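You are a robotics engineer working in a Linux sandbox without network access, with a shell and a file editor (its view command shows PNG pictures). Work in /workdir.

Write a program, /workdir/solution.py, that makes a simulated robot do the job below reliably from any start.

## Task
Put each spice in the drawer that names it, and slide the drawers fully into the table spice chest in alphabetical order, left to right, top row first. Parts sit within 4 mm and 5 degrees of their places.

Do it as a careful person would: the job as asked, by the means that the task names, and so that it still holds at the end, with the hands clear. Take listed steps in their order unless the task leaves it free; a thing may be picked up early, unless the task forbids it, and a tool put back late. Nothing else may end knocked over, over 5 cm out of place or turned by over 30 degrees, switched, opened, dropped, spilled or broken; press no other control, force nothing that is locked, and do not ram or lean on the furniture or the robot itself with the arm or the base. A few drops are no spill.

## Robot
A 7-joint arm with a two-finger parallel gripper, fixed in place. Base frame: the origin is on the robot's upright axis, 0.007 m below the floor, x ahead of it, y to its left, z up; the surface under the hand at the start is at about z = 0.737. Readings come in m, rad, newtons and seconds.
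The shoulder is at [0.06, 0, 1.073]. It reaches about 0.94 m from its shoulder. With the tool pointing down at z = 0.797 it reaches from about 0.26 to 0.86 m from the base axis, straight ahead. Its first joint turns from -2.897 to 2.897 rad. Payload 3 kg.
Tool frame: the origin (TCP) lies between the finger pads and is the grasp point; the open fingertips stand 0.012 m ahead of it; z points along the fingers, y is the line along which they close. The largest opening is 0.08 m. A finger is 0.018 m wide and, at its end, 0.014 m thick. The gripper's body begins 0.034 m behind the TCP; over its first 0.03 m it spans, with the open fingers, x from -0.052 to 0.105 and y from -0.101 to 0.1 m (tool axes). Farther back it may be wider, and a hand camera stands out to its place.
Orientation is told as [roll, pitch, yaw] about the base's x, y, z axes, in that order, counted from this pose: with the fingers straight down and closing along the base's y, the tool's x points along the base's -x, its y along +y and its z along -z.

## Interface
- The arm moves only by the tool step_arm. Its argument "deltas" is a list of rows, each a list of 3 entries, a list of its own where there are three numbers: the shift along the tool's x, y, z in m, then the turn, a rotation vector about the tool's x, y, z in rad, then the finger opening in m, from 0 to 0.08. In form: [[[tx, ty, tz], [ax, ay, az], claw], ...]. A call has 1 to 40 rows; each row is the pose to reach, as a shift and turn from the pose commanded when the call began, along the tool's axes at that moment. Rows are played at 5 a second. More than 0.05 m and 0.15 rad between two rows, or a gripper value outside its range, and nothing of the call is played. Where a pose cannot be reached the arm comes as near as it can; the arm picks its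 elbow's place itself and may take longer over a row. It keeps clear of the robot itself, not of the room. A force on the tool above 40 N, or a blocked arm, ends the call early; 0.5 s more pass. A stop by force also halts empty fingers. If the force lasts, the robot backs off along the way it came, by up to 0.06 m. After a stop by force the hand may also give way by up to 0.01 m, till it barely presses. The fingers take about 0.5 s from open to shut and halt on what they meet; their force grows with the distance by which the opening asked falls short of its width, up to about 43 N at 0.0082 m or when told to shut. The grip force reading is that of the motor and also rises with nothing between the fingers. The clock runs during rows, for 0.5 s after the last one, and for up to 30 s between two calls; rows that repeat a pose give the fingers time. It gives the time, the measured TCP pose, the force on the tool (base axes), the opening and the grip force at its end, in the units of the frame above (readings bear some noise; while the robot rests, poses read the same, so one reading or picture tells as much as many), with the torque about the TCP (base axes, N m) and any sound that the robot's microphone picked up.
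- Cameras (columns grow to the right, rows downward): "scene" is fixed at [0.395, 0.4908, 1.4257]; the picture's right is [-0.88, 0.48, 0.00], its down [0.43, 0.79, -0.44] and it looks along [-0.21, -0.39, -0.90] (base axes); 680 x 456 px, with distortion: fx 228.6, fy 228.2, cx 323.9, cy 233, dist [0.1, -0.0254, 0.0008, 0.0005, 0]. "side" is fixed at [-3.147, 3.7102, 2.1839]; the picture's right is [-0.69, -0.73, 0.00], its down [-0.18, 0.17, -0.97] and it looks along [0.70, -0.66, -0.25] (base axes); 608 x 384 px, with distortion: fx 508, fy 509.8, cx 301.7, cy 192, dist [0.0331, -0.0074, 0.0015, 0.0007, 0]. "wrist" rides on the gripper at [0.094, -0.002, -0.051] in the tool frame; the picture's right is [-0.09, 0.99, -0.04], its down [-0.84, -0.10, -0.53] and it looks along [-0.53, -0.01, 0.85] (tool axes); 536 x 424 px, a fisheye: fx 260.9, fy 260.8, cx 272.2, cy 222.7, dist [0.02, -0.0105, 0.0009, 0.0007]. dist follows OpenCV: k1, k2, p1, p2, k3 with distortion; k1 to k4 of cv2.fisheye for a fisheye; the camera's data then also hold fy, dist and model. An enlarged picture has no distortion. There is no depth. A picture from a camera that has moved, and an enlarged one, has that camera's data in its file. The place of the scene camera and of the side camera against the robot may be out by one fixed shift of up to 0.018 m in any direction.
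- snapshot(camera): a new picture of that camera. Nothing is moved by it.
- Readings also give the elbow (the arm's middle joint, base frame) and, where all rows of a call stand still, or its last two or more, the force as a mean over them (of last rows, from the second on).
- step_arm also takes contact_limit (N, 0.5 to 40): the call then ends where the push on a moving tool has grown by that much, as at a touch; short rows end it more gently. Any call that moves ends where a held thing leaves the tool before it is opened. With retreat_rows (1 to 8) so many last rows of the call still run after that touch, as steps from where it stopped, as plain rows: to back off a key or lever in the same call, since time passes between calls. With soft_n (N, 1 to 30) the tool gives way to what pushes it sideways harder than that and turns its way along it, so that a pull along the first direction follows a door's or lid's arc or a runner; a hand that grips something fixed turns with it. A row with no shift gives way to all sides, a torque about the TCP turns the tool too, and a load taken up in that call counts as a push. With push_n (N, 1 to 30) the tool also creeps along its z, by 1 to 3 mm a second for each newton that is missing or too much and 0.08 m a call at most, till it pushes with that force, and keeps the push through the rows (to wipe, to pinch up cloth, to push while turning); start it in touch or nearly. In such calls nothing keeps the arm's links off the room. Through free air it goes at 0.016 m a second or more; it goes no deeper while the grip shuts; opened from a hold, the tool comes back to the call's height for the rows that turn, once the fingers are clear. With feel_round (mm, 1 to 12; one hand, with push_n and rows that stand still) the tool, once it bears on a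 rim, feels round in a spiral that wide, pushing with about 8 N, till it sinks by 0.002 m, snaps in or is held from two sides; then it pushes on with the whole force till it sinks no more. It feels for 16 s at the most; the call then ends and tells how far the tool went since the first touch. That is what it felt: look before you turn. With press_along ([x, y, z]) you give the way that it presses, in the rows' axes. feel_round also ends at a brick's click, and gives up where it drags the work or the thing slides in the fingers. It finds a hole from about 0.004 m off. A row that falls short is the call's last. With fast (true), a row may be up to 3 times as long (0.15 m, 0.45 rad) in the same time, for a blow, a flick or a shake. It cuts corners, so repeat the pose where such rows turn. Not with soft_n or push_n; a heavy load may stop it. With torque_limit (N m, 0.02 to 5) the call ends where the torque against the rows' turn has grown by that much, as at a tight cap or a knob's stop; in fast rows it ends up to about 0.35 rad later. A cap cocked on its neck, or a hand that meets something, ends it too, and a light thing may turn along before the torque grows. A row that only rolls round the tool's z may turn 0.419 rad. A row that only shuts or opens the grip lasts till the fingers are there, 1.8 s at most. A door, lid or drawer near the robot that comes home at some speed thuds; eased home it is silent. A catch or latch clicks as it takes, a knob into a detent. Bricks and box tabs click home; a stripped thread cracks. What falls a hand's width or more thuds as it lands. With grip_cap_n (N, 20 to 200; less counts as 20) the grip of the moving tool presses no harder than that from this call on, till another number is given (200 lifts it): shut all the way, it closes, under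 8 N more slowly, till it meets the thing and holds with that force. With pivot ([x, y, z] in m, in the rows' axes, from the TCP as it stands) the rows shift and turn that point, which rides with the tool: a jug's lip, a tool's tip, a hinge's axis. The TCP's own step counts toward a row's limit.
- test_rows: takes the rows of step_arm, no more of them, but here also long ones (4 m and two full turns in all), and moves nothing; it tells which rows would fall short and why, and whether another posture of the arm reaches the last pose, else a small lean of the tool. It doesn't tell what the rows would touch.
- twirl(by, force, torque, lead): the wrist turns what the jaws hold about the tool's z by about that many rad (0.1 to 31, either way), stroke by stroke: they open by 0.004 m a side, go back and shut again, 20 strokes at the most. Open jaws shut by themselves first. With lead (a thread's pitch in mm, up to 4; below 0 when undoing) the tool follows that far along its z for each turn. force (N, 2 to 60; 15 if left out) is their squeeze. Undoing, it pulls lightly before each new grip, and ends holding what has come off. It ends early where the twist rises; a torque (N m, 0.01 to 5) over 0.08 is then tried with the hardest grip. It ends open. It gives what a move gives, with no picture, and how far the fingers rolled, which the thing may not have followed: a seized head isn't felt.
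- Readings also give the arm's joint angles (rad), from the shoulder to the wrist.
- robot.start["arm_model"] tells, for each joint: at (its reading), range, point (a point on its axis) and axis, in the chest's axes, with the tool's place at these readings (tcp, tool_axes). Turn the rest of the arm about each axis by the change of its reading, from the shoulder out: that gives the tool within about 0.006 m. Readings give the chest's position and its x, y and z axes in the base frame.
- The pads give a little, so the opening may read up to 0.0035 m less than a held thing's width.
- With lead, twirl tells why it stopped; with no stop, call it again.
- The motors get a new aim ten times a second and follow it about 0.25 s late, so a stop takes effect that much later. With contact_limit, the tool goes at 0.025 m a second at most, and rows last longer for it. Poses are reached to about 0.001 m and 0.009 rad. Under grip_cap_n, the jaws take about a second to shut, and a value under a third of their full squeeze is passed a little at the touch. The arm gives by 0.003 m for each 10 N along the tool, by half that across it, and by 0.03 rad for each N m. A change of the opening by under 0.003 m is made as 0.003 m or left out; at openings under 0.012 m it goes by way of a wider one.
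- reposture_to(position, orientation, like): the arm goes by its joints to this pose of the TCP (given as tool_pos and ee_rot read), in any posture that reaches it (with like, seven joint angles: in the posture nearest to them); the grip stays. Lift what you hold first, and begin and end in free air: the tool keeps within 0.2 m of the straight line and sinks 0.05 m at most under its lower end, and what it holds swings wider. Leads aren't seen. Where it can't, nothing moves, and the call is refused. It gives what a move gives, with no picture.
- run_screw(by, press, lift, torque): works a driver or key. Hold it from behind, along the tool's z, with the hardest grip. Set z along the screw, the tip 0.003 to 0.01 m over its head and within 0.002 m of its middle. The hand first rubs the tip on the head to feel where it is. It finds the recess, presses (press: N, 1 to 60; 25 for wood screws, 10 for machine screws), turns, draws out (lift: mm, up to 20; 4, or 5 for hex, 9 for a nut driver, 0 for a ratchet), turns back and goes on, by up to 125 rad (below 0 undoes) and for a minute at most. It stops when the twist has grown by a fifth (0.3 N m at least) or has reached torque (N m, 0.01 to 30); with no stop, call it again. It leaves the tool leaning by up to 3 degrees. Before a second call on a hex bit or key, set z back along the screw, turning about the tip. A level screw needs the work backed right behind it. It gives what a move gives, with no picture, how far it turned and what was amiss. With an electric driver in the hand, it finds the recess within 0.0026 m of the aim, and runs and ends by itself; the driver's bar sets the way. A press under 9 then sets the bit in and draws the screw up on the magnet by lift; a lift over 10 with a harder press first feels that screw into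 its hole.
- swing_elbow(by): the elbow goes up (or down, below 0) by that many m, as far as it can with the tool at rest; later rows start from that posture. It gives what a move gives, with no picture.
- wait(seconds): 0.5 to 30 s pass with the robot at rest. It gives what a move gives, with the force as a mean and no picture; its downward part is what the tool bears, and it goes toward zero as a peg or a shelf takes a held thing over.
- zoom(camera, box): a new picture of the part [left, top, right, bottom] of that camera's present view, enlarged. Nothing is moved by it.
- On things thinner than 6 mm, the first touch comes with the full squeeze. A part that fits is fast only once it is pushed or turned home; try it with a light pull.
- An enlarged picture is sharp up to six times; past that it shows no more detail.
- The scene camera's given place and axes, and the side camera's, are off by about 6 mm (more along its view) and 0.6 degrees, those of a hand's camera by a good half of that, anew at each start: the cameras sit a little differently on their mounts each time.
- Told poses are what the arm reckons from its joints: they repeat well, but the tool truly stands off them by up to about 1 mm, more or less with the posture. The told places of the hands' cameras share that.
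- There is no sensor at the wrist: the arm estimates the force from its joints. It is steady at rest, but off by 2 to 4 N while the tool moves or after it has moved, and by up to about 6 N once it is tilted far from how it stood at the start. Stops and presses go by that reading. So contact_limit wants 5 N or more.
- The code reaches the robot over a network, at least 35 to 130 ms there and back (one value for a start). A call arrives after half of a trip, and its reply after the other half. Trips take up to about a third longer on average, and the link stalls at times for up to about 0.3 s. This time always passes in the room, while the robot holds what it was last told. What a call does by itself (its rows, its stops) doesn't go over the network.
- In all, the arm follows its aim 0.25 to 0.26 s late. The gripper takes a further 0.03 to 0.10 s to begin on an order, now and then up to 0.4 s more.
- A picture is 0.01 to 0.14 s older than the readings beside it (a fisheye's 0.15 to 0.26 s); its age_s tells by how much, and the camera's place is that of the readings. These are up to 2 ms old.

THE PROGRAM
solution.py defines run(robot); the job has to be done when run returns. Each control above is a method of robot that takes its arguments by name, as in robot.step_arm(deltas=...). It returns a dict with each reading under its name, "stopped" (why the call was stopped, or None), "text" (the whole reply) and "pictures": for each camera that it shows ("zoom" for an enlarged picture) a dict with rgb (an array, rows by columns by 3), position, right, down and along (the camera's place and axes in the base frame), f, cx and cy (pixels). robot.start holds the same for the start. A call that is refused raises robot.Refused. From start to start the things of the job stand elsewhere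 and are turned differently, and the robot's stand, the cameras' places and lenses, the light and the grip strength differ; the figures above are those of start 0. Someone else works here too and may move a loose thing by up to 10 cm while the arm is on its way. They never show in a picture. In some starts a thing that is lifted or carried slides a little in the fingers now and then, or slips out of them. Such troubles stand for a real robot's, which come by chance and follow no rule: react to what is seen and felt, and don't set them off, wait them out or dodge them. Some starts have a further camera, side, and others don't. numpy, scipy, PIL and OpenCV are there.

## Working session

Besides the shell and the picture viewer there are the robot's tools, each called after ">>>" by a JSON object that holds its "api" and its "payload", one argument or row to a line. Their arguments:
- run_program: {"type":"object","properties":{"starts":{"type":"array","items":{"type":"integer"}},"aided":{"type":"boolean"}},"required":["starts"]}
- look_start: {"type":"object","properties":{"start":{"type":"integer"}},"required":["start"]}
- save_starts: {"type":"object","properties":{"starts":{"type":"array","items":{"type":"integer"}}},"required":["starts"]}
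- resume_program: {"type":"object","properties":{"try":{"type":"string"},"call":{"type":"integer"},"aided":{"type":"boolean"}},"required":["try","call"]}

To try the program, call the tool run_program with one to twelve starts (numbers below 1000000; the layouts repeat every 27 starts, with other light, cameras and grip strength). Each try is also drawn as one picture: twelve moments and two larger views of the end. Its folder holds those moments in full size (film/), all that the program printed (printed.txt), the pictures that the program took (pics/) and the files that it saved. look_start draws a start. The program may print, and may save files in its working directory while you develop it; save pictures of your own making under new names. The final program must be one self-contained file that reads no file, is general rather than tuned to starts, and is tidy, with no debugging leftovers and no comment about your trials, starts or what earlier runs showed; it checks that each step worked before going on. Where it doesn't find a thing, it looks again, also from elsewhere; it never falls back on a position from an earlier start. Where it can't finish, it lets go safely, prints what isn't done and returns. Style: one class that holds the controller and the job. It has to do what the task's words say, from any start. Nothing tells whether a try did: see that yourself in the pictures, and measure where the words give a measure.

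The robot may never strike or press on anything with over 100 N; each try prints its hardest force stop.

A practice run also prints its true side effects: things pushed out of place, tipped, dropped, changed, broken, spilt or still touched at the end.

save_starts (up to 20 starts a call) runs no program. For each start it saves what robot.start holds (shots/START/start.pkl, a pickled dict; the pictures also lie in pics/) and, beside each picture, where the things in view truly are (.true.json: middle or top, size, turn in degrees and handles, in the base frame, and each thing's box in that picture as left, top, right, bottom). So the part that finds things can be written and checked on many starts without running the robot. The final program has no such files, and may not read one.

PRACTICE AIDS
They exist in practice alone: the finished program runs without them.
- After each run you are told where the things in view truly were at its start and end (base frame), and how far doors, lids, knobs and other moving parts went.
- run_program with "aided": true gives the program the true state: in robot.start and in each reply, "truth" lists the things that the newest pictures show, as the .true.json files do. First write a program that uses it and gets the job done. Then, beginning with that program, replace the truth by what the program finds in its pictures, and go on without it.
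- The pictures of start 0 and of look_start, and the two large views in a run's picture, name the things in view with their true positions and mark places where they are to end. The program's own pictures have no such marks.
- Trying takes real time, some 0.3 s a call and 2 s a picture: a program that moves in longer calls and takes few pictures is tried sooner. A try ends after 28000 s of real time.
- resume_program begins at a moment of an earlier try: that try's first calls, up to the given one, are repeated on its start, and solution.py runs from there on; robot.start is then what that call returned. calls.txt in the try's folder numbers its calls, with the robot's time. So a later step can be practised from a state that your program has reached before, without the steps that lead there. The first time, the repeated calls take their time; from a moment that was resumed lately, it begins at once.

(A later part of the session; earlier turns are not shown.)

View /workdir/runs/012_start3/film.png

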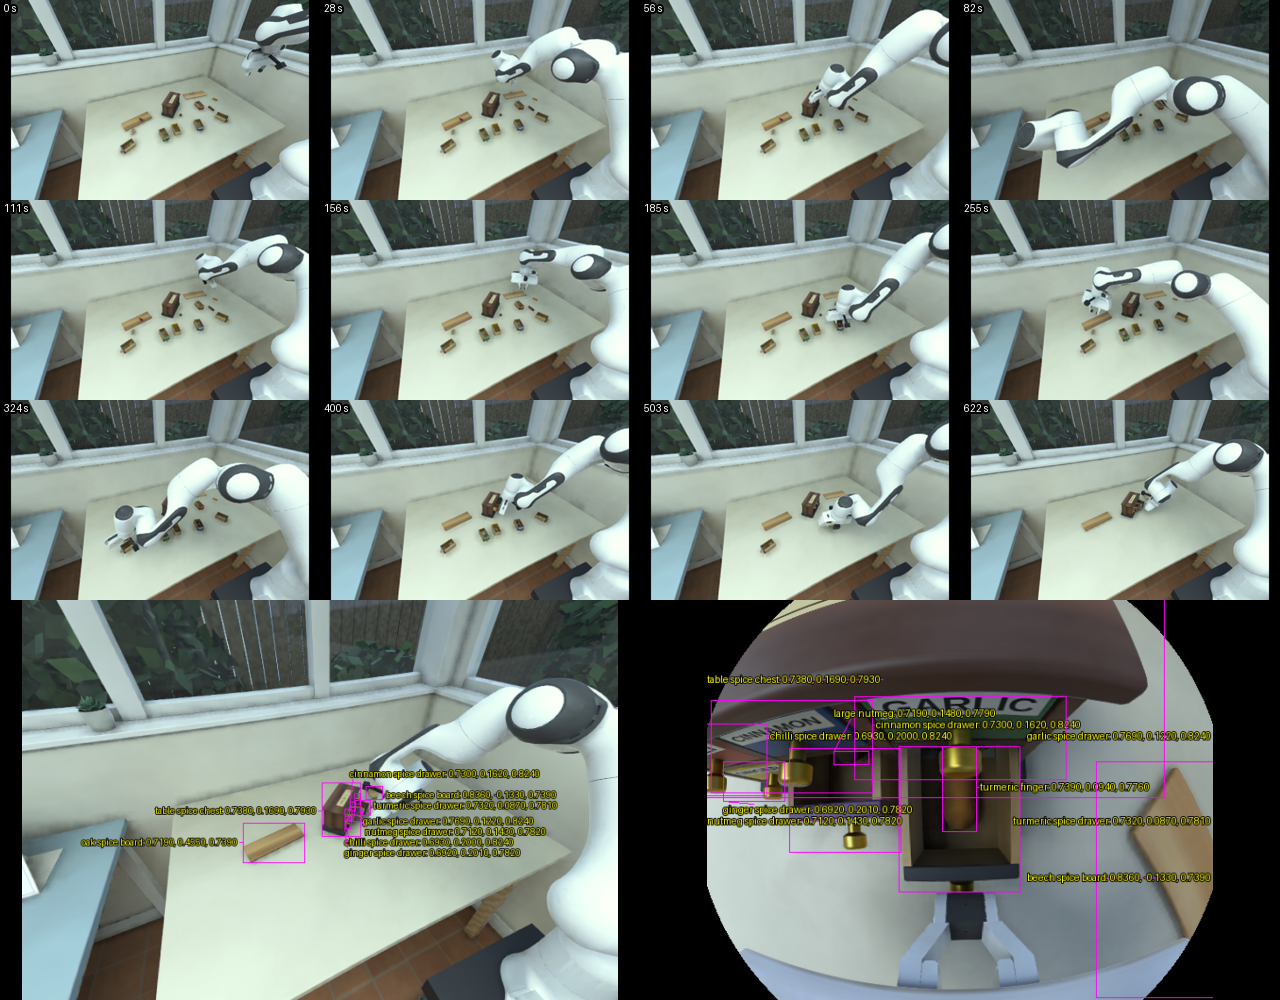

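```bash
cd /workdir && wc -l src/*.py dev/*.py && cat src/a_head.py src/b_models.py
```

```text
   112 src/a_head.py
   139 src/b_models.py
   356 src/c_arm.py
    72 src/d_table.py
   192 src/e_sight.py
   180 src/f_find.py
   167 src/g_plan.py
   181 src/h_job.py
    44 dev/base0.py
    50 dev/collect.py
  1399 dev/core.py
    56 dev/dl.py
     9 dev/m2.py
    73 dev/measure.py
    15 dev/mont.py
    11 dev/show.py
    22 dev/stats.py
    12 dev/t1.py
     6 dev/t_blob.py
     9 dev/t_chest.py
    24 dev/t_class.py
    23 dev/t_drawer.py
     8 dev/t_gar.py
    14 dev/t_label.py
    16 dev/t_mosaic.py
    10 dev/t_ortho.py
     8 dev/t_post.py
    19 dev/t_read.py
     8 dev/t_route.py
    10 dev/t_sizes.py
     8 dev/t_spice.py
    19 dev/t_table.py
    38 dev/trace.py
  3310 total
"""Fill six spice drawers and slide them into the spice chest in alphabetical order."""

from itertools import product
from types import SimpleNamespace

import cv2
import numpy as np
from scipy import fft, ndimage, signal
from scipy.optimize import linear_sum_assignment
from scipy.spatial import ConvexHull
from scipy.spatial.transform import Rotation

MM = 1e-3
NAMES = sorted(["chilli", "cinnamon", "garlic", "ginger", "nutmeg", "turmeric"])
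UP = np.array([0.0, 0.0, 1.0])
FINGERS_DOWN = np.diag([-1.0, 1.0, -1.0, 1.0])
WIDE_OPEN = 0.08
HOVER = 0.06

# How far a thing may be off in a fit: its shift (m) and its turn (rad), along its own axes.
ON_PLANE = (0.005, 0.005, 0, 0, 0, 0.15)
ANY_WAY = (0.005, 0.005, 0.005, 0.15, 0.15, 0.15)


class Setback(Exception):
    """A step did not work."""


# Frames: 4 x 4 matrices, single or stacked.

def frame(position=(0.0, 0.0, 0.0), turn=(0.0, 0.0, 0.0)):
    """The frame at a position, turned by a rotation vector."""
    position, turn = np.broadcast_arrays(np.asarray(position, float), np.asarray(turn, float))
    out = np.zeros(position.shape[:-1] + (4, 4))
    matrices = Rotation.from_rotvec(turn.reshape(-1, 3).copy()).as_matrix()
    out[..., :3, :3] = matrices.reshape(out.shape[:-2] + (3, 3))
    out[..., :3, 3] = position
    out[..., 3, 3] = 1.0
    return out


def about(axis, angle):
    """A turn about the axis 0, 1 or 2."""
    return frame(turn=np.multiply.outer(angle, np.eye(3)[axis]))


def place(pose, points):
    """Points of a frame, told in the frame's parent."""
    points = np.asarray(points, float)
    origin = pose[..., :3, 3] if points.ndim == 1 else pose[..., None, :3, 3]
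    return points @ np.swapaxes(pose[..., :3, :3], -1, -2) + origin


def unit(vectors):
    return vectors / (np.linalg.norm(vectors, axis=-1, keepdims=True) + 1e-12)


def dot(a, b):
    return np.sum(a * b, axis=-1)


def wrap(angle, period=2 * np.pi):
    return (angle + period / 2) % period - period / 2


def heading(angle):
    return np.stack([np.cos(angle), np.sin(angle), np.zeros_like(angle)], axis=-1)


def yaw_of(pose):
    """How far a roughly upright frame is turned about the vertical."""
    return np.arctan2(pose[..., 1, 0] - pose[..., 0, 1], pose[..., 0, 0] + pose[..., 1, 1])


def turn_of(pose):
    return Rotation.from_matrix(pose[..., :3, :3]).as_rotvec()


def gap(a, b):
    """The distance and the angle between frames."""
    between = np.linalg.inv(a) @ b
    return np.linalg.norm(between[..., :3, 3], axis=-1), np.linalg.norm(turn_of(between), axis=-1)


def grid(*axes):
    """All combinations of the values, as one flat array for each axis."""
    return [values.ravel() for values in np.meshgrid(*axes, indexing="ij")]


def raised(poses, height):
    return frame(np.multiply.outer(height, UP)) @ poses


def box_skin(low, high, spacing, sides=1):
    """Points that cover the faces of a box; with 2 sides its edges, with 3 its corners."""
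    axes = [np.linspace(a, b, int(np.ceil((b - a) / spacing)) + 1) for a, b in zip(low, high)]
    points = np.stack(grid(*axes), axis=1)
    return points[(np.isclose(points, low) | np.isclose(points, high)).sum(axis=1) >= sides]


def barrier(distance, least, fade):
    """A cost that is infinite under a least distance and fades beyond it."""
    return np.where(distance < least, np.inf, 1.5 * np.exp(-np.maximum(distance - least, 0) / fade))


def box_distance(points, low, high):
    """The signed distance of points from a box."""
    beyond = np.maximum(low - points, points - high)
    outside = np.maximum(beyond, 0.0)
    return np.sqrt(np.einsum("...i,...i", outside, outside)) + np.minimum(beyond.max(axis=-1), 0.0)


# The shapes of the things, in mm at their nominal size. Each stands on its xy plane. For the chest and the
# drawers, x runs to the right as seen from the front and y to the rear.

def rectangle(axis, level, first, second):
    """The edges of a rectangle that lies across an axis."""
    corners = [np.insert([float(first[i]), second[k]], axis, level) for i, k in ((0, 0), (1, 0), (1, 1), (0, 1))]
    return list(zip(corners, corners[1:] + corners[:1]))


def mirrored(edges):
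    return [*np.array(edges, float), *np.array(edges) * (-1, 1, 1)]


def along_edges(edges, spacing):
    """Points along straight edges, and the direction at each."""
    starts, ends = np.array(edges, float).transpose(1, 0, 2)
    counts = np.maximum(1, np.round(np.linalg.norm(ends - starts, axis=1) / spacing)).astype(int)
    shares = np.concatenate([(np.arange(count) + 0.8) / (count + 0.6) for count in counts])
    starts, spans = np.repeat(starts, counts, axis=0), np.repeat(ends - starts, counts, axis=0)
    return (starts + shares[:, None] * spans) * MM, unit(spans)


def angular_shape(kind, edges, spacing, boxes, level):
    """A shape with fixed edges. Its level is the height of the outline that it shows from above."""
    points, directions = along_edges(edges, spacing)
    boxes = np.array(boxes) * MM
    return SimpleNamespace(kind=kind, points=points, directions=directions, parts=None, boxes=boxes, level=level * MM,
                           bounds=np.array([boxes[:, 0].min(axis=0), boxes[:, 1].max(axis=0)]))


def turned(start, end, radii):
    """Rings of points on a solid of revolution; the rings lie closer towards its ends."""
    start, end = np.array(start, float), np.array(end, float)
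    across = unit(np.cross(end - start, (1, 0, 0)))
    ring = heading(np.arange(20) * np.pi / 10)[:, :2] @ [across, unit(np.cross(end - start, across))]
    centres = start + np.outer(np.sin(np.linspace(0, np.pi / 2, len(radii))) ** 2, end - start)
    return (centres[:, None] + np.multiply.outer(radii, ring)).reshape(-1, 3) * MM


def spice_shape(kind, *parts):
    """A shape made of convex parts, with its length along y."""
    bounds = np.array([np.vstack(parts).min(axis=0), np.vstack(parts).max(axis=0)])
    return SimpleNamespace(kind=kind, parts=parts, boxes=bounds[None], bounds=bounds, level=0.45 * bounds[1, 2])


TABLE_HALF = np.array([0.43, 0.65])
SLOTS = np.array([(x, -42.5, z) for z in (73.9, 32.0) for x in (-55.1, 0.0, 55.1)]) * MM
CHEST = angular_shape(
    "chest",
    [edge for x, y, z in SLOTS / MM for edge in rectangle(1, y, (x - 24.3, x + 24.3), (z, z + 35.05))]
    + rectangle(2, 119.3, (-56, 56), (-25.2, 3.2)) + rectangle(2, 118.7, (-92, 92), (-45.5, 45.5))[1:]
    + rectangle(2, 0.1, (-95, 95), (-47, 48))
    + mirrored([((0, -45.5, 109.0), (92, -45.5, 109.0)), ((0, -42.5, 20.3), (85.8, -42.5, 20.3)),
                ((85.8, -42.5, 20.3), (85.8, -42.5, 109.0)), ((85.8, 43.1, 20.3), (85.8, 43.1, 109.0)),
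                ((85.8, -42.5, 20.3), (85.8, 43.1, 20.3))]),
    8, [((-92, -45.5, 109.0), (92, 45.5, 118.7)), ((-85.8, -42.5, 0), (85.8, 43.1, 109.0)),
        ((-95, -47, 0), (95, 48, 20.3))], 119.0)
DRAWER = angular_shape(
    "drawer",
    rectangle(2, 33.5, (-23.25, 23.25), (0, 6.2)) + rectangle(1, 0, (-21.1, 21.1), (19.3, 30.7))
    + rectangle(2, 3.75, (-19.5, 19.5), (53.4, 66.5))[::2]
    + mirrored([((0, 0, 0), (23.25, 0, 0)), ((23.25, 0, 0), (23.25, 0, 33.5)), ((23.25, 6.2, 0), (23.25, 6.2, 33.5)),
                ((23.25, 6.2, 33.5), (23.25, 73.5, 33.5)), ((19.65, 6.2, 33.5), (19.65, 73.5, 33.5)),
                ((23.25, 6.2, 0), (23.25, 73.5, 0)), ((23.25, 73.5, 33.5), (20.9, 79.1, 31)),
                ((0, 79.1, 31), (19.65, 79.1, 31)), ((0, 75.4, 31), (19.65, 75.4, 31)),
                ((0, 79.1, 2.1), (19.65, 79.1, 2.1)), ((19.65, 6.2, 3.75), (19.65, 6.2, 33.5)),
                ((0, 6.2, 3.75), (19.65, 6.2, 3.75))]),
    4, [((-23.25, 0, 0), (23.25, 6.2, 33.5)), ((-23.25, 0, 0), (-19.65, 73.5, 33.5)),
        ((19.65, 0, 0), (23.25, 73.5, 33.5)), ((-20.9, 75.4, 2.1), (20.9, 79.1, 31)),
        ((-23.25, 0, 0), (23.25, 73.5, 3.75)), ((-6, -15.2, 7), (6, 0, 19))], 33.5)
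BOARD = angular_shape("board", rectangle(2, 10, (-43, 43), (-109, 109)) + rectangle(2, 0, (-43, 43), (-109, 109)),
                      8, [((-43, -109, 0), (43, 109, 10))], 10)
OVAL = np.sin(np.linspace(0.05, np.pi - 0.05, 9))
SPICES = {shape.kind: shape for shape in [
    spice_shape("chilli", turned((0, -17, 9.5), (0, 26.7, 3), (4.5, 7.3, 8.6, 8.1, 6.7, 4.9, 3.1, 1.3, 0.3)),
                turned((0, -17, 9.5), (0, -26, 11), (2.4, 2))),
    spice_shape("cinnamon", *(turned((x, -28, z), (x, 28, z), (5, 5)) for x, z in ((-4.9, 5), (4.9, 5), (0, 13.6)))),
    spice_shape("garlic", turned((0, 0, 0), (0, 0, 24), (5, 8, 12, 14.6, 14.6, 11.8, 7.5, 3.5, 2))),
    spice_shape("ginger", turned((-3.5, -23, 7.5), (-7, 18, 7.5), 7.8 * OVAL),
                turned((-7, 12.5, 7.5), (-8.5, 24.8, 7.5), 5 * OVAL),
                turned((0.3, 2.3, 7.5), (13.7, 13.3, 7.5), 5.5 * OVAL),
                turned((2, -9.7, 7.5), (10.7, -17, 7.5), 4.7 * OVAL)),
    spice_shape("nutmeg", turned((0, -12.8, 9.7), (0, 12.8, 9.7), 9.9 * OVAL)),
    spice_shape("turmeric", turned((0, -24.3, 7.3), (0, 24.3, 7.3), (0.7, 4.6, 7.4, 7.4, 7.4, 7.4, 7.4, 4.6, 0.7)))]}
# Redness and blueness against the table, and brightness against the ground, as logarithms.
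TINTS = {"chilli": (0.83, 0.12, -0.53), "cinnamon": (0.39, -0.14, -0.82), "garlic": (0.0, 0.07, 0.06),
         "ginger": (0.14, -0.22, -0.3), "nutmeg": (0.21, -0.14, -0.75), "turmeric": (0.42, -0.67, -0.6)}
CAVITY = np.array([(-19.65, 6.2, 3.75), (19.65, 75.4, 33.5)]) * MM
KNOB_TIP = np.array([0, -15.2, 13]) * MM


def hidden_by(boxes, points, eye):
    """Which points the boxes hide from an eye."""
    ray = eye - points + 1e-12
    first, second = (boxes[:, None, 0] - points) / ray, (boxes[:, None, 1] - points) / ray
    enter, leave = np.minimum(first, second).max(axis=2), np.maximum(first, second).min(axis=2)
    return ((leave > enter) & (leave > 0) & (enter < 1)).any(axis=0)


def contour(shape, eye):
    """The points of a shape's edges that show from an eye, and the edge's direction at each."""
    if shape.parts is None:
        shown = ~hidden_by(shape.boxes + np.array([[0.4], [-0.4]]) * MM, shape.points, eye)
        return shape.points[shown], shape.directions[shown]
    across = unit(np.cross(eye, (0.01, 1.0, 0.0)))
    screen = np.stack([across, unit(np.cross(eye, across))], axis=1)
    hulls = [ConvexHull(part @ screen) for part in shape.parts]
    points, directions = along_edges(np.vstack([part[hull.simplices] for part, hull in zip(shape.parts, hulls)]) / MM, 2)
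    depths = [(points @ screen @ hull.equations[:, :2].T + hull.equations[:, 2]).max(axis=1) for hull in hulls]
    shown = np.flatnonzero(np.min(depths, axis=0) > -0.1 * MM)
    shown = shown[np.unique(np.round(points[shown] @ screen / (1.5 * MM)), axis=0, return_index=True)[1]]
    return points[shown], directions[shown]


def edge_field(image, faint, blur=0.8):
    """For each pixel its colour edge as a complex number: twice the angle of its normal, of size 1 well above faint."""
    tone = cv2.GaussianBlur(np.log(image + 12.0), (0, 0), blur)
    slope = cv2.Sobel(tone, -1, 1, 0, scale=1 / 8) + 1j * cv2.Sobel(tone, -1, 0, 1, scale=1 / 8)
    return (slope ** 2).mean(axis=2) / ((abs(slope) ** 2).mean(axis=2) + faint ** 2)


def sample(image, spots):
    """The values of an image at pixel positions of any array shape."""
    values = cv2.remap(image, spots.reshape(len(spots), -1, 2).astype(np.float32), None, cv2.INTER_LINEAR)
    return values.reshape(spots.shape[:-1] + image.shape[2:])


def lettering(name, width):
    """A name in bold capitals as a picture of its ink, so many pixels wide."""
    letters = []
    for letter in name.upper():
        ink = cv2.putText(np.zeros((120, 120), np.uint8), letter, (20, 95), cv2.FONT_HERSHEY_SIMPLEX, 3, 255, 14)
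        left, top, across, down = cv2.boundingRect(ink)
        breadth = {"I": 15, "L": 50, "T": 54, "E": 56, "G": 66, "O": 66, "M": 71}.get(letter, 61)
        letters.append(np.pad(cv2.resize(ink[top:top + down, left:left + across], (breadth, 69)), ((10, 10), (6, 6))))
    ink = np.hstack(letters).astype(np.float32)
    return cv2.resize(ink, None, fx=width / ink.shape[1], fy=width / ink.shape[1], interpolation=cv2.INTER_AREA)
```

```bash
cd /workdir && cat src/c_arm.py src/d_table.py
```

```text
class SpiceChestJob:
    """The controller of the arm, its sight, and the job."""

    def __init__(self, robot):
        self.robot = robot
        self.note(robot.start)
        self.aim = self.tool.copy()
        self.claw = WIDE_OPEN
        self.measure_arm(robot.start)
        self.mount_error = np.eye(4)
        self.lens = self.as_view(robot.start["pictures"]["wrist"])
        self.mount = np.linalg.inv(self.tool) @ self.lens.told
        self.hand_skin = self.outline_hand()
        self.table = self.shoulder[2] - 0.343
        self.table_pose = None
        self.scale = 1.03
        self.things = []
        self.held = None
        self.chest = None
        self.white = np.zeros(3)
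        self.failed = []
        self.front_colours = {}
        self.filled = set()
        self.shelved = set()

    # The arm's model.

    def measure_arm(self, start):
        """Take the links' lengths from the arm's own description."""
        model = start["arm_model"]
        points, axes = np.array(model["point"]), np.array(model["axis"])
        hand = np.array(model["tcp"]) - points[5]
        self.shoulder = points[1] + start["chest position"]
        self.limits = np.array(model["range"])
        self.upper_arm = np.linalg.norm(points[3] - points[1])
        self.forearm = np.linalg.norm(points[5] - points[3])
        self.forearm_kink = np.arccos(unit(points[5] - points[3]) @ axes[4])
        self.hand_length = hand @ axes[6]
        self.hand_offset = np.linalg.norm(hand - self.hand_length * axes[6])

    def bearing(self, points):
        return np.arctan2(points[..., 1] - self.shoulder[1], points[..., 0] - self.shoulder[0])

    def radius(self, points):
        return np.linalg.norm(points[..., :2] - self.shoulder[:2], axis=-1)

    def posture(self, poses):
        """The easiest posture for each tool pose. Its strain is infinite where there is none."""
        roll = np.linspace(self.limits[6, 0] + 0.03, self.limits[6, 1] - 0.03, 72)
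        x, y, z, tcp = (poses[:, None, :3, k] for k in range(4))
        outward = y * np.sin(roll)[:, None] - x * np.cos(roll)[:, None]
        hinge = np.cross(outward, z)
        wrist = tcp - self.hand_length * z - self.hand_offset * outward
        span = np.linalg.norm(wrist - self.shoulder, axis=-1)
        line = unit(wrist - self.shoulder)
        left = unit(np.cross(UP, line))
        over = np.cross(line, left)
        opening = np.arccos(np.clip(
            (span ** 2 + self.forearm ** 2 - self.upper_arm ** 2) / (2 * span * self.forearm), -1, 1))
        dip = opening + self.forearm_kink
        sideways, upwards = dot(hinge, left), dot(hinge, over)
        needed = dot(hinge, line) / np.tan(dip) / (np.hypot(sideways, upwards) + 1e-9)
        swing = wrap(np.arcsin(np.clip(needed, -1, 1)) - np.arctan2(upwards, sideways))
        crest = over * np.cos(swing)[..., None] + left * np.sin(swing)[..., None]
        along = line * np.cos(dip)[..., None] - crest * np.sin(dip)[..., None]
        twist = np.arccos(np.clip(dot(hinge, np.cross(crest, line)), -1, 1))
        bend = np.arctan2(dot(along, outward), dot(along, z))
        slack = self.upper_arm + self.forearm - span
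        spare_roll = np.minimum(roll - self.limits[6, 0], self.limits[6, 1] - roll)
        strain = (2.0 * swing ** 2 + 0.5 * twist ** 2 + np.exp(-spare_roll / 0.15)
                  + np.exp(-np.maximum(slack, 0) / 0.01))
        strain[(slack < 1.0 * MM) | (span < 0.24) | (abs(needed) > 1) | (abs(swing) > 0.9)
               | (twist > 1.9) | (bend < self.limits[5, 0] + 0.1) | (bend > 2.3)] = np.inf
        best = np.arange(len(poses)), strain.argmin(axis=1)
        return SimpleNamespace(strain=strain[best], roll=roll[best[1]], wrist=wrist[best],
                               hinge=hinge[best], along=along[best], bend=bend[best])

    def outline_hand(self):
        """Points on the hand without its fingers, in the tool frame."""
        camera = frame((0.09, 0, -0.05)) @ about(1, -0.57)
        angle, depth = grid(np.arange(12) * np.pi / 6, np.linspace(-0.29, -0.11, 7))
        body = (-0.021, -0.103, -0.115), (0.021, 0.103, -0.034)
        return np.vstack([
            box_skin(*body, 0.03), box_skin(*body, 0.009, 2),
            box_skin((-0.053, -0.016, -0.084), (-0.03, 0.016, -0.044), 0.008, 2),
            place(camera, box_skin((-0.016, -0.015, -0.03), (0.014, 0.015, -0.002), 0.008, 2)),
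            np.linspace((0.03, 0, -0.082), (0.075, 0, -0.064), 4),
            0.046 * heading(angle) + np.outer(depth, UP)])

    @staticmethod
    def outline_fingers(opening):
        """Points on both fingers at an opening, or at each of several, in the tool frame."""
        sections = [(12, 6, 0, 14.5), (9, 9, 0, 14.5), (1, 9, 0, 14.5), (-6, 9, 0, 14.5),
                    (-15, 10, 12, 21), (-24, 10.5, 12, 27), (-33, 10.5, 12, 27)]
        points = np.array([(x * MM, side * y * MM, z * MM, side)
                           for z, half, inner, outer in sections for side in (-1, 1)
                           for x in (-half, 0, half) for y in np.linspace(inner, outer, 3)])
        return points[:, :3] + np.multiply.outer(opening, np.outer(points[:, 3], (0, 0.5, 0)))

    def clearance(self, points, ignore=(), table=True):
        """How far each point is from the table and from the things on it."""
        nearest = points[..., 2] - self.table if table else np.ones(points.shape[:-1])
        nearest = np.minimum(nearest, 0.1)
        if self.table_pose is not None:
            x, y, z = np.moveaxis(place(np.linalg.inv(self.table_pose), points), -1, 0)
            to_walls = np.minimum(TABLE_HALF[0] - x, TABLE_HALF[1] + y)
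            nearest = np.minimum(nearest, to_walls + np.interp(z, (0.14, 0.2), (0.02, -0.02)))
        for thing in self.things:
            if thing in ignore or thing is self.held:
                continue
            low, high = thing.shape.bounds * thing.size
            offset = points - place(thing.pose, (low + high) / 2)
            near = np.einsum("...i,...i", offset, offset) < (nearest.clip(0) + np.linalg.norm(high - low) / 2) ** 2
            local = place(np.linalg.inv(thing.pose), points[near])
            for low, high in thing.shape.boxes * thing.size:
                nearest[near] = np.minimum(nearest[near], box_distance(local, low, high))
        return nearest

    def arm_clearance(self, posture):
        """How far the wrist and the forearm are from everything, for each posture."""
        aside, back, size = np.array([(0, 0, 0.052), (0.04, 0, 0.055), (0.08, 0, 0.055), (0.085, 0.06, 0.04),
                                      (0.08, 0.12, 0.035), (0.04, 0.18, 0.05), (0, 0.24, 0.06), (0, 0.32, 0.06)]).T
        centres = (posture.wrist[:, None] + posture.hinge[:, None] * aside[:, None]
                   - posture.along[:, None] * back[:, None])
        return (self.clearance(centres) - size).min(axis=1)

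    def effort(self, poses, opening, touching=(), ignore=()):
        """How awkward each tool pose is: infinite if out of reach or too near anything.

        The fingers alone may meet the things in touching; those in ignore don't count at all.
        """
        posture = self.posture(poses)
        cost = posture.strain + barrier(self.arm_clearance(posture), 0.012, 0.015)
        fine = np.isfinite(cost)
        fingers = place(poses[fine], self.outline_fingers(np.broadcast_to(opening, len(poses))[fine]))
        cost[fine] += barrier(self.clearance(fingers, [*touching, *ignore], table=False).min(axis=1), 2.5 * MM, 2 * MM)
        fine = np.isfinite(cost)
        cost[fine] += barrier(self.clearance(place(poses[fine], self.hand_skin), ignore).min(axis=1), 5 * MM, 6 * MM)
        for failed in self.failed:
            distance, angle = gap(failed, poses)
            cost += 3 * np.exp(-(distance / 0.1) ** 2 - (angle / 0.35) ** 2)
        return cost

    # Moving.

    def note(self, reply):
        """Keep the readings of a reply."""
        self.reply = reply
        turn = Rotation.from_euler("xyz", reply["ee_rot"]).as_rotvec()
        self.tool = frame(reply["tool_pos"], turn) @ FINGERS_DOWN
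        self.opening = reply["opening"]

    def as_rows(self, poses):
        relative = np.linalg.inv(self.aim) @ poses
        return [[shift.tolist(), turn.tolist(), float(self.claw)]
                for shift, turn in zip(relative[:, :3, 3], turn_of(relative))]

    def play(self, poses, **options):
        """Move through poses that lie a row apart. True if the tool got to the last one."""
        while len(poses):
            count = min(40, len(poses))
            count = max(1, int(np.cumprod(gap(self.aim, poses[:count])[1] < 3.0).sum()))
            self.note(self.robot.step_arm(deltas=self.as_rows(poses[:count]), **options))
            self.aim, poses = poses[count - 1], poses[count:]
            distance, angle = gap(self.aim, self.tool)
            if self.reply["stopped"] or distance > 4 * MM or angle > 0.04:
                self.aim = self.tool.copy()
                return False
            drift = np.linalg.inv(self.aim) @ self.tool
            self.aim = self.aim @ frame(0.25 * drift[:3, 3], 0.25 * turn_of(drift))
        return True

    def slide(self, goal, step=0.02, rest=1, **options):
        """Move straight to a pose, by at most a step in each row."""
        whole = np.linalg.inv(self.aim) @ goal
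        distance, angle = gap(self.aim, goal)
        count = int(np.ceil(max(distance / step, angle / min(0.12, 6 * step), 1)))
        share = np.minimum(np.arange(1, count + rest + 1) / count, 1.0)[:, None]
        return self.play(self.aim @ frame(share * whole[:3, 3], share * turn_of(whole)), **options)

    def set_claw(self, opening, rows=2, **options):
        self.claw = float(np.clip(opening, 0.0, WIDE_OPEN))
        self.note(self.robot.step_arm(deltas=self.as_rows(np.stack([self.aim] * rows)), **options))

    def as_station(self, pose, roll):
        """A pose as radius, bearing, height, yaw against the bearing (on the wrist's side) and lean."""
        position, upright = pose[:3, 3], pose @ FINGERS_DOWN
        yaw, bearing = yaw_of(upright), self.bearing(position)
        lean = turn_of(about(2, -yaw) @ upright)
        return np.array([self.radius(position), bearing, position[2], wrap(yaw - bearing + roll) - roll, *lean[:2]])

    def through(self, stations, step):
        """The rows of a smooth way through stations."""
        def poses(at):
            position = self.shoulder * (1, 1, 0) + at[:, :1] * heading(at[:, 1]) + at[:, 2:3] * UP
            lean = frame(turn=np.pad(at[:, 4:], ((0, 0), (0, 1))))
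            return frame(position) @ about(2, at[:, 1] + at[:, 3]) @ lean @ FINGERS_DOWN

        fine = np.vstack([np.linspace(a, b, 12) for a, b in zip(stations, stations[1:])])
        way = poses(fine)
        distance, angle = gap(way[:-1], way[1:])
        rows = np.r_[0, np.cumsum(np.maximum(distance / step, angle / min(0.14, 5 * step)) + 1e-9)]
        count = int(rows[-1]) + 3
        pace = np.minimum(np.minimum(np.arange(1, count + 1), np.arange(count, 0, -1)) / 3, 1.0)
        at = np.cumsum(pace) / pace.sum() * rows[-1]
        return poses(np.stack([np.interp(at, rows, column) for column in fine.T], axis=1))

    def routes(self, goal, step):
        """Clear ways to a pose, the plainest first. A load is kept from passing over other things."""
        start = self.as_station(self.aim, self.reply["joint angles"][6])
        end = self.as_station(goal, self.posture(goal[None]).roll[0])
        skin = np.vstack([self.hand_skin, self.outline_fingers(max(self.opening, self.claw))])
        load = np.zeros((0, 3))
        if self.held:
            load = place(self.held.in_hand, box_skin(*self.held.shape.bounds * self.held.size, 0.016))
        skin = np.vstack([skin, load])
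        ends = np.stack([self.aim, goal])
        room_at_ends = np.minimum(self.clearance(place(ends, skin)).min(axis=1) - 1.5 * MM, 7 * MM)
        arm_room = min(0.012, self.arm_clearance(self.posture(ends)).min() - 5 * MM)
        lowest = min(start[2], end[2])
        levels = [None, max(start[2], end[2])] + [self.table + h for h in (0.1, 0.14, 0.19, 0.25)
                                                  if self.table + h > lowest + 0.015]
        plans = []
        for level, first, last in product(levels, *[(0, 0.06, -0.06, 0.12, -0.12, 0.2, 0.3)] * 2):
            stations = np.array([start, start, start, end, end, end])
            if level is not None:
                stations[1:5, 2] = np.maximum(stations[1:5, 2], level)
            stations[2:4, 0] -= first, last
            if any(shift and radius < 0.3 for shift, radius in zip((first, last), stations[2:4, 0])):
                continue
            legs = np.diff(stations, axis=0)
            cost = np.hypot(legs[:, 0], legs[:, 1] * stations[1:, 0]).sum() + 0.3 * (abs(first) + abs(last))
            cost += abs(legs[:, 2]).sum() * (8 if self.held else 1)
            if self.held:
                cost += 0.1 * self.overflight(place(self.through(stations, 0.03), load[::3]))
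            plans.append((cost, stations))
        tight = []
        for cost, stations in sorted(plans, key=lambda plan: plan[0]):
            way = self.through(stations, 0.015)
            posture = self.posture(way)
            if not np.isfinite(posture.strain[2:]).all() or self.arm_clearance(posture).min() < arm_room:
                continue
            from_ends = np.linalg.norm(way[:, None, :3, 3] - ends[:, :3, 3], axis=-1)
            wanted = np.minimum(0.014, (room_at_ends + 0.1 * from_ends).min(axis=1))
            room = self.clearance(place(way, skin)).min(axis=1)
            if (room >= wanted).all():
                yield self.through(stations, step)
            elif (room >= np.minimum(wanted, 3 * MM)).all():
                tight.append((cost + 50 * np.maximum(wanted - room, 0).sum(), stations))
        for _, stations in sorted(tight, key=lambda plan: plan[0]):
            yield self.through(stations, step)

    def overflight(self, points):
        """In how many rows of a way any of the points is above another thing."""
        above = np.zeros(len(points))
        for thing in self.things:
            if thing is not self.held and thing.shape is not BOARD:
                low, high = (thing.shape.bounds * thing.size)[:, :2]
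                distance = box_distance(place(np.linalg.inv(thing.pose), points)[..., :2], low, high)
                above += np.clip(1 - distance.min(axis=1) / 0.025, 0, 1)
        return above.sum()

    def travel(self, goal, rest=2):
        """Go to a pose through free air. True if the tool got there."""
        for attempt in range(3):
            ways = self.routes(goal, 0.022 if self.held else 0.04)
            way = next((way for index, way in enumerate(ways) if index >= attempt), None)
            if way is None:
                return False
            if self.play(np.concatenate([way] + [way[-1:]] * rest)):
                return True
            if self.reply["stopped"]:
                return False
        return False

    # Pictures.

    def as_view(self, picture, on_hand=True):
        """A picture with its camera's data, and a mask of the pixels that the hand leaves free."""
        axes = np.stack([picture["right"], picture["down"], picture["along"]], axis=1)
        view = SimpleNamespace(
            rgb=picture["rgb"], told=frame(picture["position"], Rotation.from_matrix(axes).as_rotvec()),
            focal=np.array([picture["f"], picture.get("fy", picture["f"])]),
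            middle=np.array([picture["cx"], picture["cy"]]), model=picture.get("model"), dist=picture.get("dist"),
            on_hand=on_hand, free=np.ones(picture["rgb"].shape[:2], np.uint8))
        if on_hand:
            tool = np.linalg.inv(self.camera(view)) @ self.tool
            sections = self.outline_fingers(self.opening).reshape(-1, 2, 9, 3)
            parts = [sections[k:k + 2, side].reshape(-1, 3) for k in range(len(sections) - 1) for side in (0, 1)]
            parts += [box_skin((0.0, y, -0.08), (0.021, y + 0.02, -0.034), 1) for y in np.arange(-5, 5) * 0.02]
            for part in parts:
                grown = (part[:, None] + 2 * MM * np.vstack([np.eye(3), -np.eye(3)])).reshape(-1, 3)
                cv2.fillConvexPoly(view.free, cv2.convexHull(self.pixels(view, place(tool, grown)).astype(np.int32)), 0)
        return self.with_slopes(view)

    @staticmethod
    def with_slopes(view):
        """Add to a view its brightness slopes, and the slope under which an edge is lost in the grain."""
        smooth = cv2.GaussianBlur(view.rgb.astype(np.float32), (0, 0), 0.6 if view.dist is not None else 0.9)
        view.slopes = [cv2.Sobel(smooth, -1, 1 - k, k, scale=1 / 8) for k in (0, 1)]
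        view.inner = cv2.erode(view.free, np.ones((7, 7), np.uint8), borderValue=0)
        steepness = np.linalg.norm(view.slopes[0][::3, ::3], axis=-1)
        view.noise = 2.0 * np.median(steepness) + 0.6
        view.faint = 1.5 * view.noise / (np.median(smooth[::3, ::3]) + 12.0)
        return view

    def camera(self, view):
        return view.told @ self.mount_error if view.on_hand else view.told

    @staticmethod
    def pixels(view, points):
        """Where points of the camera's frame show in a view."""
        flat = points[..., :2] / np.maximum(points[..., 2:], 1e-3)
        if view.model == "fisheye":
            angle = np.arctan2(np.linalg.norm(points[..., :2], axis=-1), points[..., 2])[..., None]
            flat = unit(points[..., :2]) * angle * np.polyval(np.r_[view.dist[::-1], 1.0], angle ** 2)
        elif view.dist is not None:
            flat = flat * np.polyval([view.dist[1], view.dist[0], 1.0], np.minimum(dot(flat, flat), 4.0))[..., None]
        return flat * view.focal + view.middle

    def project(self, view, points):
        return self.pixels(view, place(np.linalg.inv(self.camera(view)), points))

    def snapshot(self):
        return self.as_view(self.robot.snapshot(camera="wrist")["pictures"]["wrist"])

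    def close_up(self, target, reach):
        """An enlarged picture of what lies within reach of a point."""
        centre = place(np.linalg.inv(self.tool @ self.mount @ self.mount_error), target)
        across = unit(np.cross(centre, (0, 1, 0)))
        rim = centre + reach * heading(np.arange(16) * np.pi / 8)[:, :2] @ [across, unit(np.cross(centre, across))]
        spots = self.pixels(self.lens, rim)
        size = np.array(self.lens.rgb.shape[1::-1])
        low = np.clip(spots.min(axis=0), 0, size - 40)
        high = np.clip(spots.max(axis=0), low + 39, size - 1)
        box = [int(value) for value in (*low, *high)]
        return self.as_view(self.robot.zoom(camera="wrist", box=box)["pictures"]["zoom"])

    def go_look(self, target, eye, yaw=None):
        """Bring the hand's camera to a place from which it sees a target, with the hand near a yaw."""
        ahead = unit(target - eye)
        right = unit(np.cross(heading(self.bearing(target)) - 0.5 * UP * np.sign(ahead[2]), ahead) + 1e-6)
        facing = frame(eye)
        facing[:3, :3] = np.stack([right, np.cross(ahead, right), ahead], axis=1)
        spin, nod = grid(np.arange(24) * np.pi / 12, (0.0, 0.2, 0.4))
        poses = facing @ about(2, spin) @ about(0, -nod) @ np.linalg.inv(self.mount @ self.mount_error)
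        posture = self.posture(poses)
        skin = np.vstack([self.hand_skin, self.outline_fingers(WIDE_OPEN)])
        room = np.minimum(self.clearance(place(poses, skin)).min(axis=1), self.arm_clearance(posture))
        cost = posture.strain + 0.5 * nod + np.exp(-posture.bend / 0.2) + np.where(room < 0.025, np.inf, 0)
        if yaw is None:
            cost += 0.3 * abs(posture.roll - self.reply["joint angles"][6])
        else:
            cost += 1.5 * abs(wrap(yaw_of(poses @ FINGERS_DOWN) - yaw))
        return any(np.isfinite(cost[index]) and self.travel(poses[index]) for index in np.argsort(cost)[:3])

    def flatten(self, view, plane, half, pitch):
        """A view as it falls on a frame's xy plane (x along the columns), and where that is valid."""
        xs, ys = (np.arange(-round(h / pitch), round(h / pitch) + 1) * pitch for h in np.broadcast_to(half, 2))
        points = np.stack([*np.meshgrid(xs, ys), np.zeros((len(ys), len(xs)))], axis=-1)
        seen = place(np.linalg.inv(self.camera(view)) @ plane, points)
        spots = self.pixels(view, seen).astype(np.float32)
        shrink = pitch * view.focal[0] / np.linalg.norm(seen[len(ys) // 2, len(xs) // 2])
        rgb = view.rgb.astype(np.float32)
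        if shrink > 1.3:
            rgb = cv2.GaussianBlur(rgb, (0, 0), 0.35 * shrink)
        image = cv2.remap(rgb, spots, None, cv2.INTER_LINEAR, borderMode=cv2.BORDER_REPLICATE)
        valid = cv2.remap(view.free, spots, None, cv2.INTER_NEAREST) > 0
        return image, valid & (unit(seen)[..., 2] > 0.5)

    # The table.

    def find_table(self, views):
        """Fit the table's outline. Its frame has x away from the robot."""
        pitch, half = 0.008, 1.2
        middle = np.array([self.shoulder[0] + 0.5, 0.0, self.table])
        field = 0.0
        for view in views:
            image, valid = self.flatten(view, frame(middle), half, pitch)
            field += edge_field(image, 0.02) * ndimage.binary_erosion(valid, iterations=3)
        field /= np.maximum(abs(field), 1.0) ** 0.5
        size = len(field)
        depth, width = np.round(TABLE_HALF / pitch).astype(int)
        best = -np.inf
        for yaw in np.radians(np.arange(-80, 80, 1.0)):
            crosswise = (field * np.exp(-2j * yaw)).real.astype(np.float32)
            turn = cv2.getRotationMatrix2D((size // 2, size // 2), np.degrees(yaw), 1)
            crosswise = cv2.GaussianBlur(cv2.warpAffine(crosswise, turn, (size, size)), (0, 0), 1.5)
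            long_side = cv2.blur(crosswise, (1, 2 * width + 1))
            short_side = -cv2.blur(crosswise, (2 * depth + 1, 1))
            score = sum(np.roll(long_side, side * depth, 1) + np.roll(short_side, side * width, 0) for side in (-1, 1))
            offsets = (np.arange(size) - size // 2) * pitch
            robot = place(about(2, -yaw), self.shoulder - middle)
            score[:, abs(offsets - TABLE_HALF[0] - robot[0] - 0.2) > 0.15] = -np.inf
            score[abs(offsets - robot[1]) > TABLE_HALF[1]] = -np.inf
            row, column = np.unravel_index(score.argmax(), score.shape)
            if score[row, column] > best:
                best = score[row, column]
                self.table_pose = frame(middle) @ about(2, yaw) @ frame((offsets[column], offsets[row], 0))
        return best

    def outline_table(self):
        """Find the table from the first pictures, then again with views from over its middle to both ends."""
        views = [self.lens, self.as_view(self.robot.start["pictures"]["scene"], on_hand=False)]
        self.find_table(views)
        for yaw in (-1.2, 1.2):
            if self.travel(self.table_pose @ frame((-0.18, 0, 0.32)) @ about(2, yaw) @ FINGERS_DOWN):
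                views.append(self.snapshot())
        self.find_table(views)
        return views

    def survey(self, shift=0.0):
        """Pictures of the whole table from above."""
        spots = [(-0.2, y) for y in np.linspace(0.42, -0.42, 4)] + [(0.1, y) for y in np.linspace(-0.42, 0.42, 5)]
        views = []
        for x, y in spots:
            target = place(self.table_pose, (x + shift, y * (1 - 4 * abs(shift)), 0))
            if self.go_above(target, 0.31):
                views.append(self.snapshot())
        return views

    def go_above(self, target, height):
        """Bring the camera as nearly over a target as the arm and the room allow."""
        inward = -heading(self.bearing(target))
        to_middle = unit((self.table_pose[:3, 3] - target) * (1, 1, 0))
        eye = target + height * UP + inward * max(self.radius(target) - 0.82, 0)
        return any(self.go_look(target, eye + shift) for shift in (0, 0.05 * inward, 0.06 * to_middle, 0.13 * to_middle))
```

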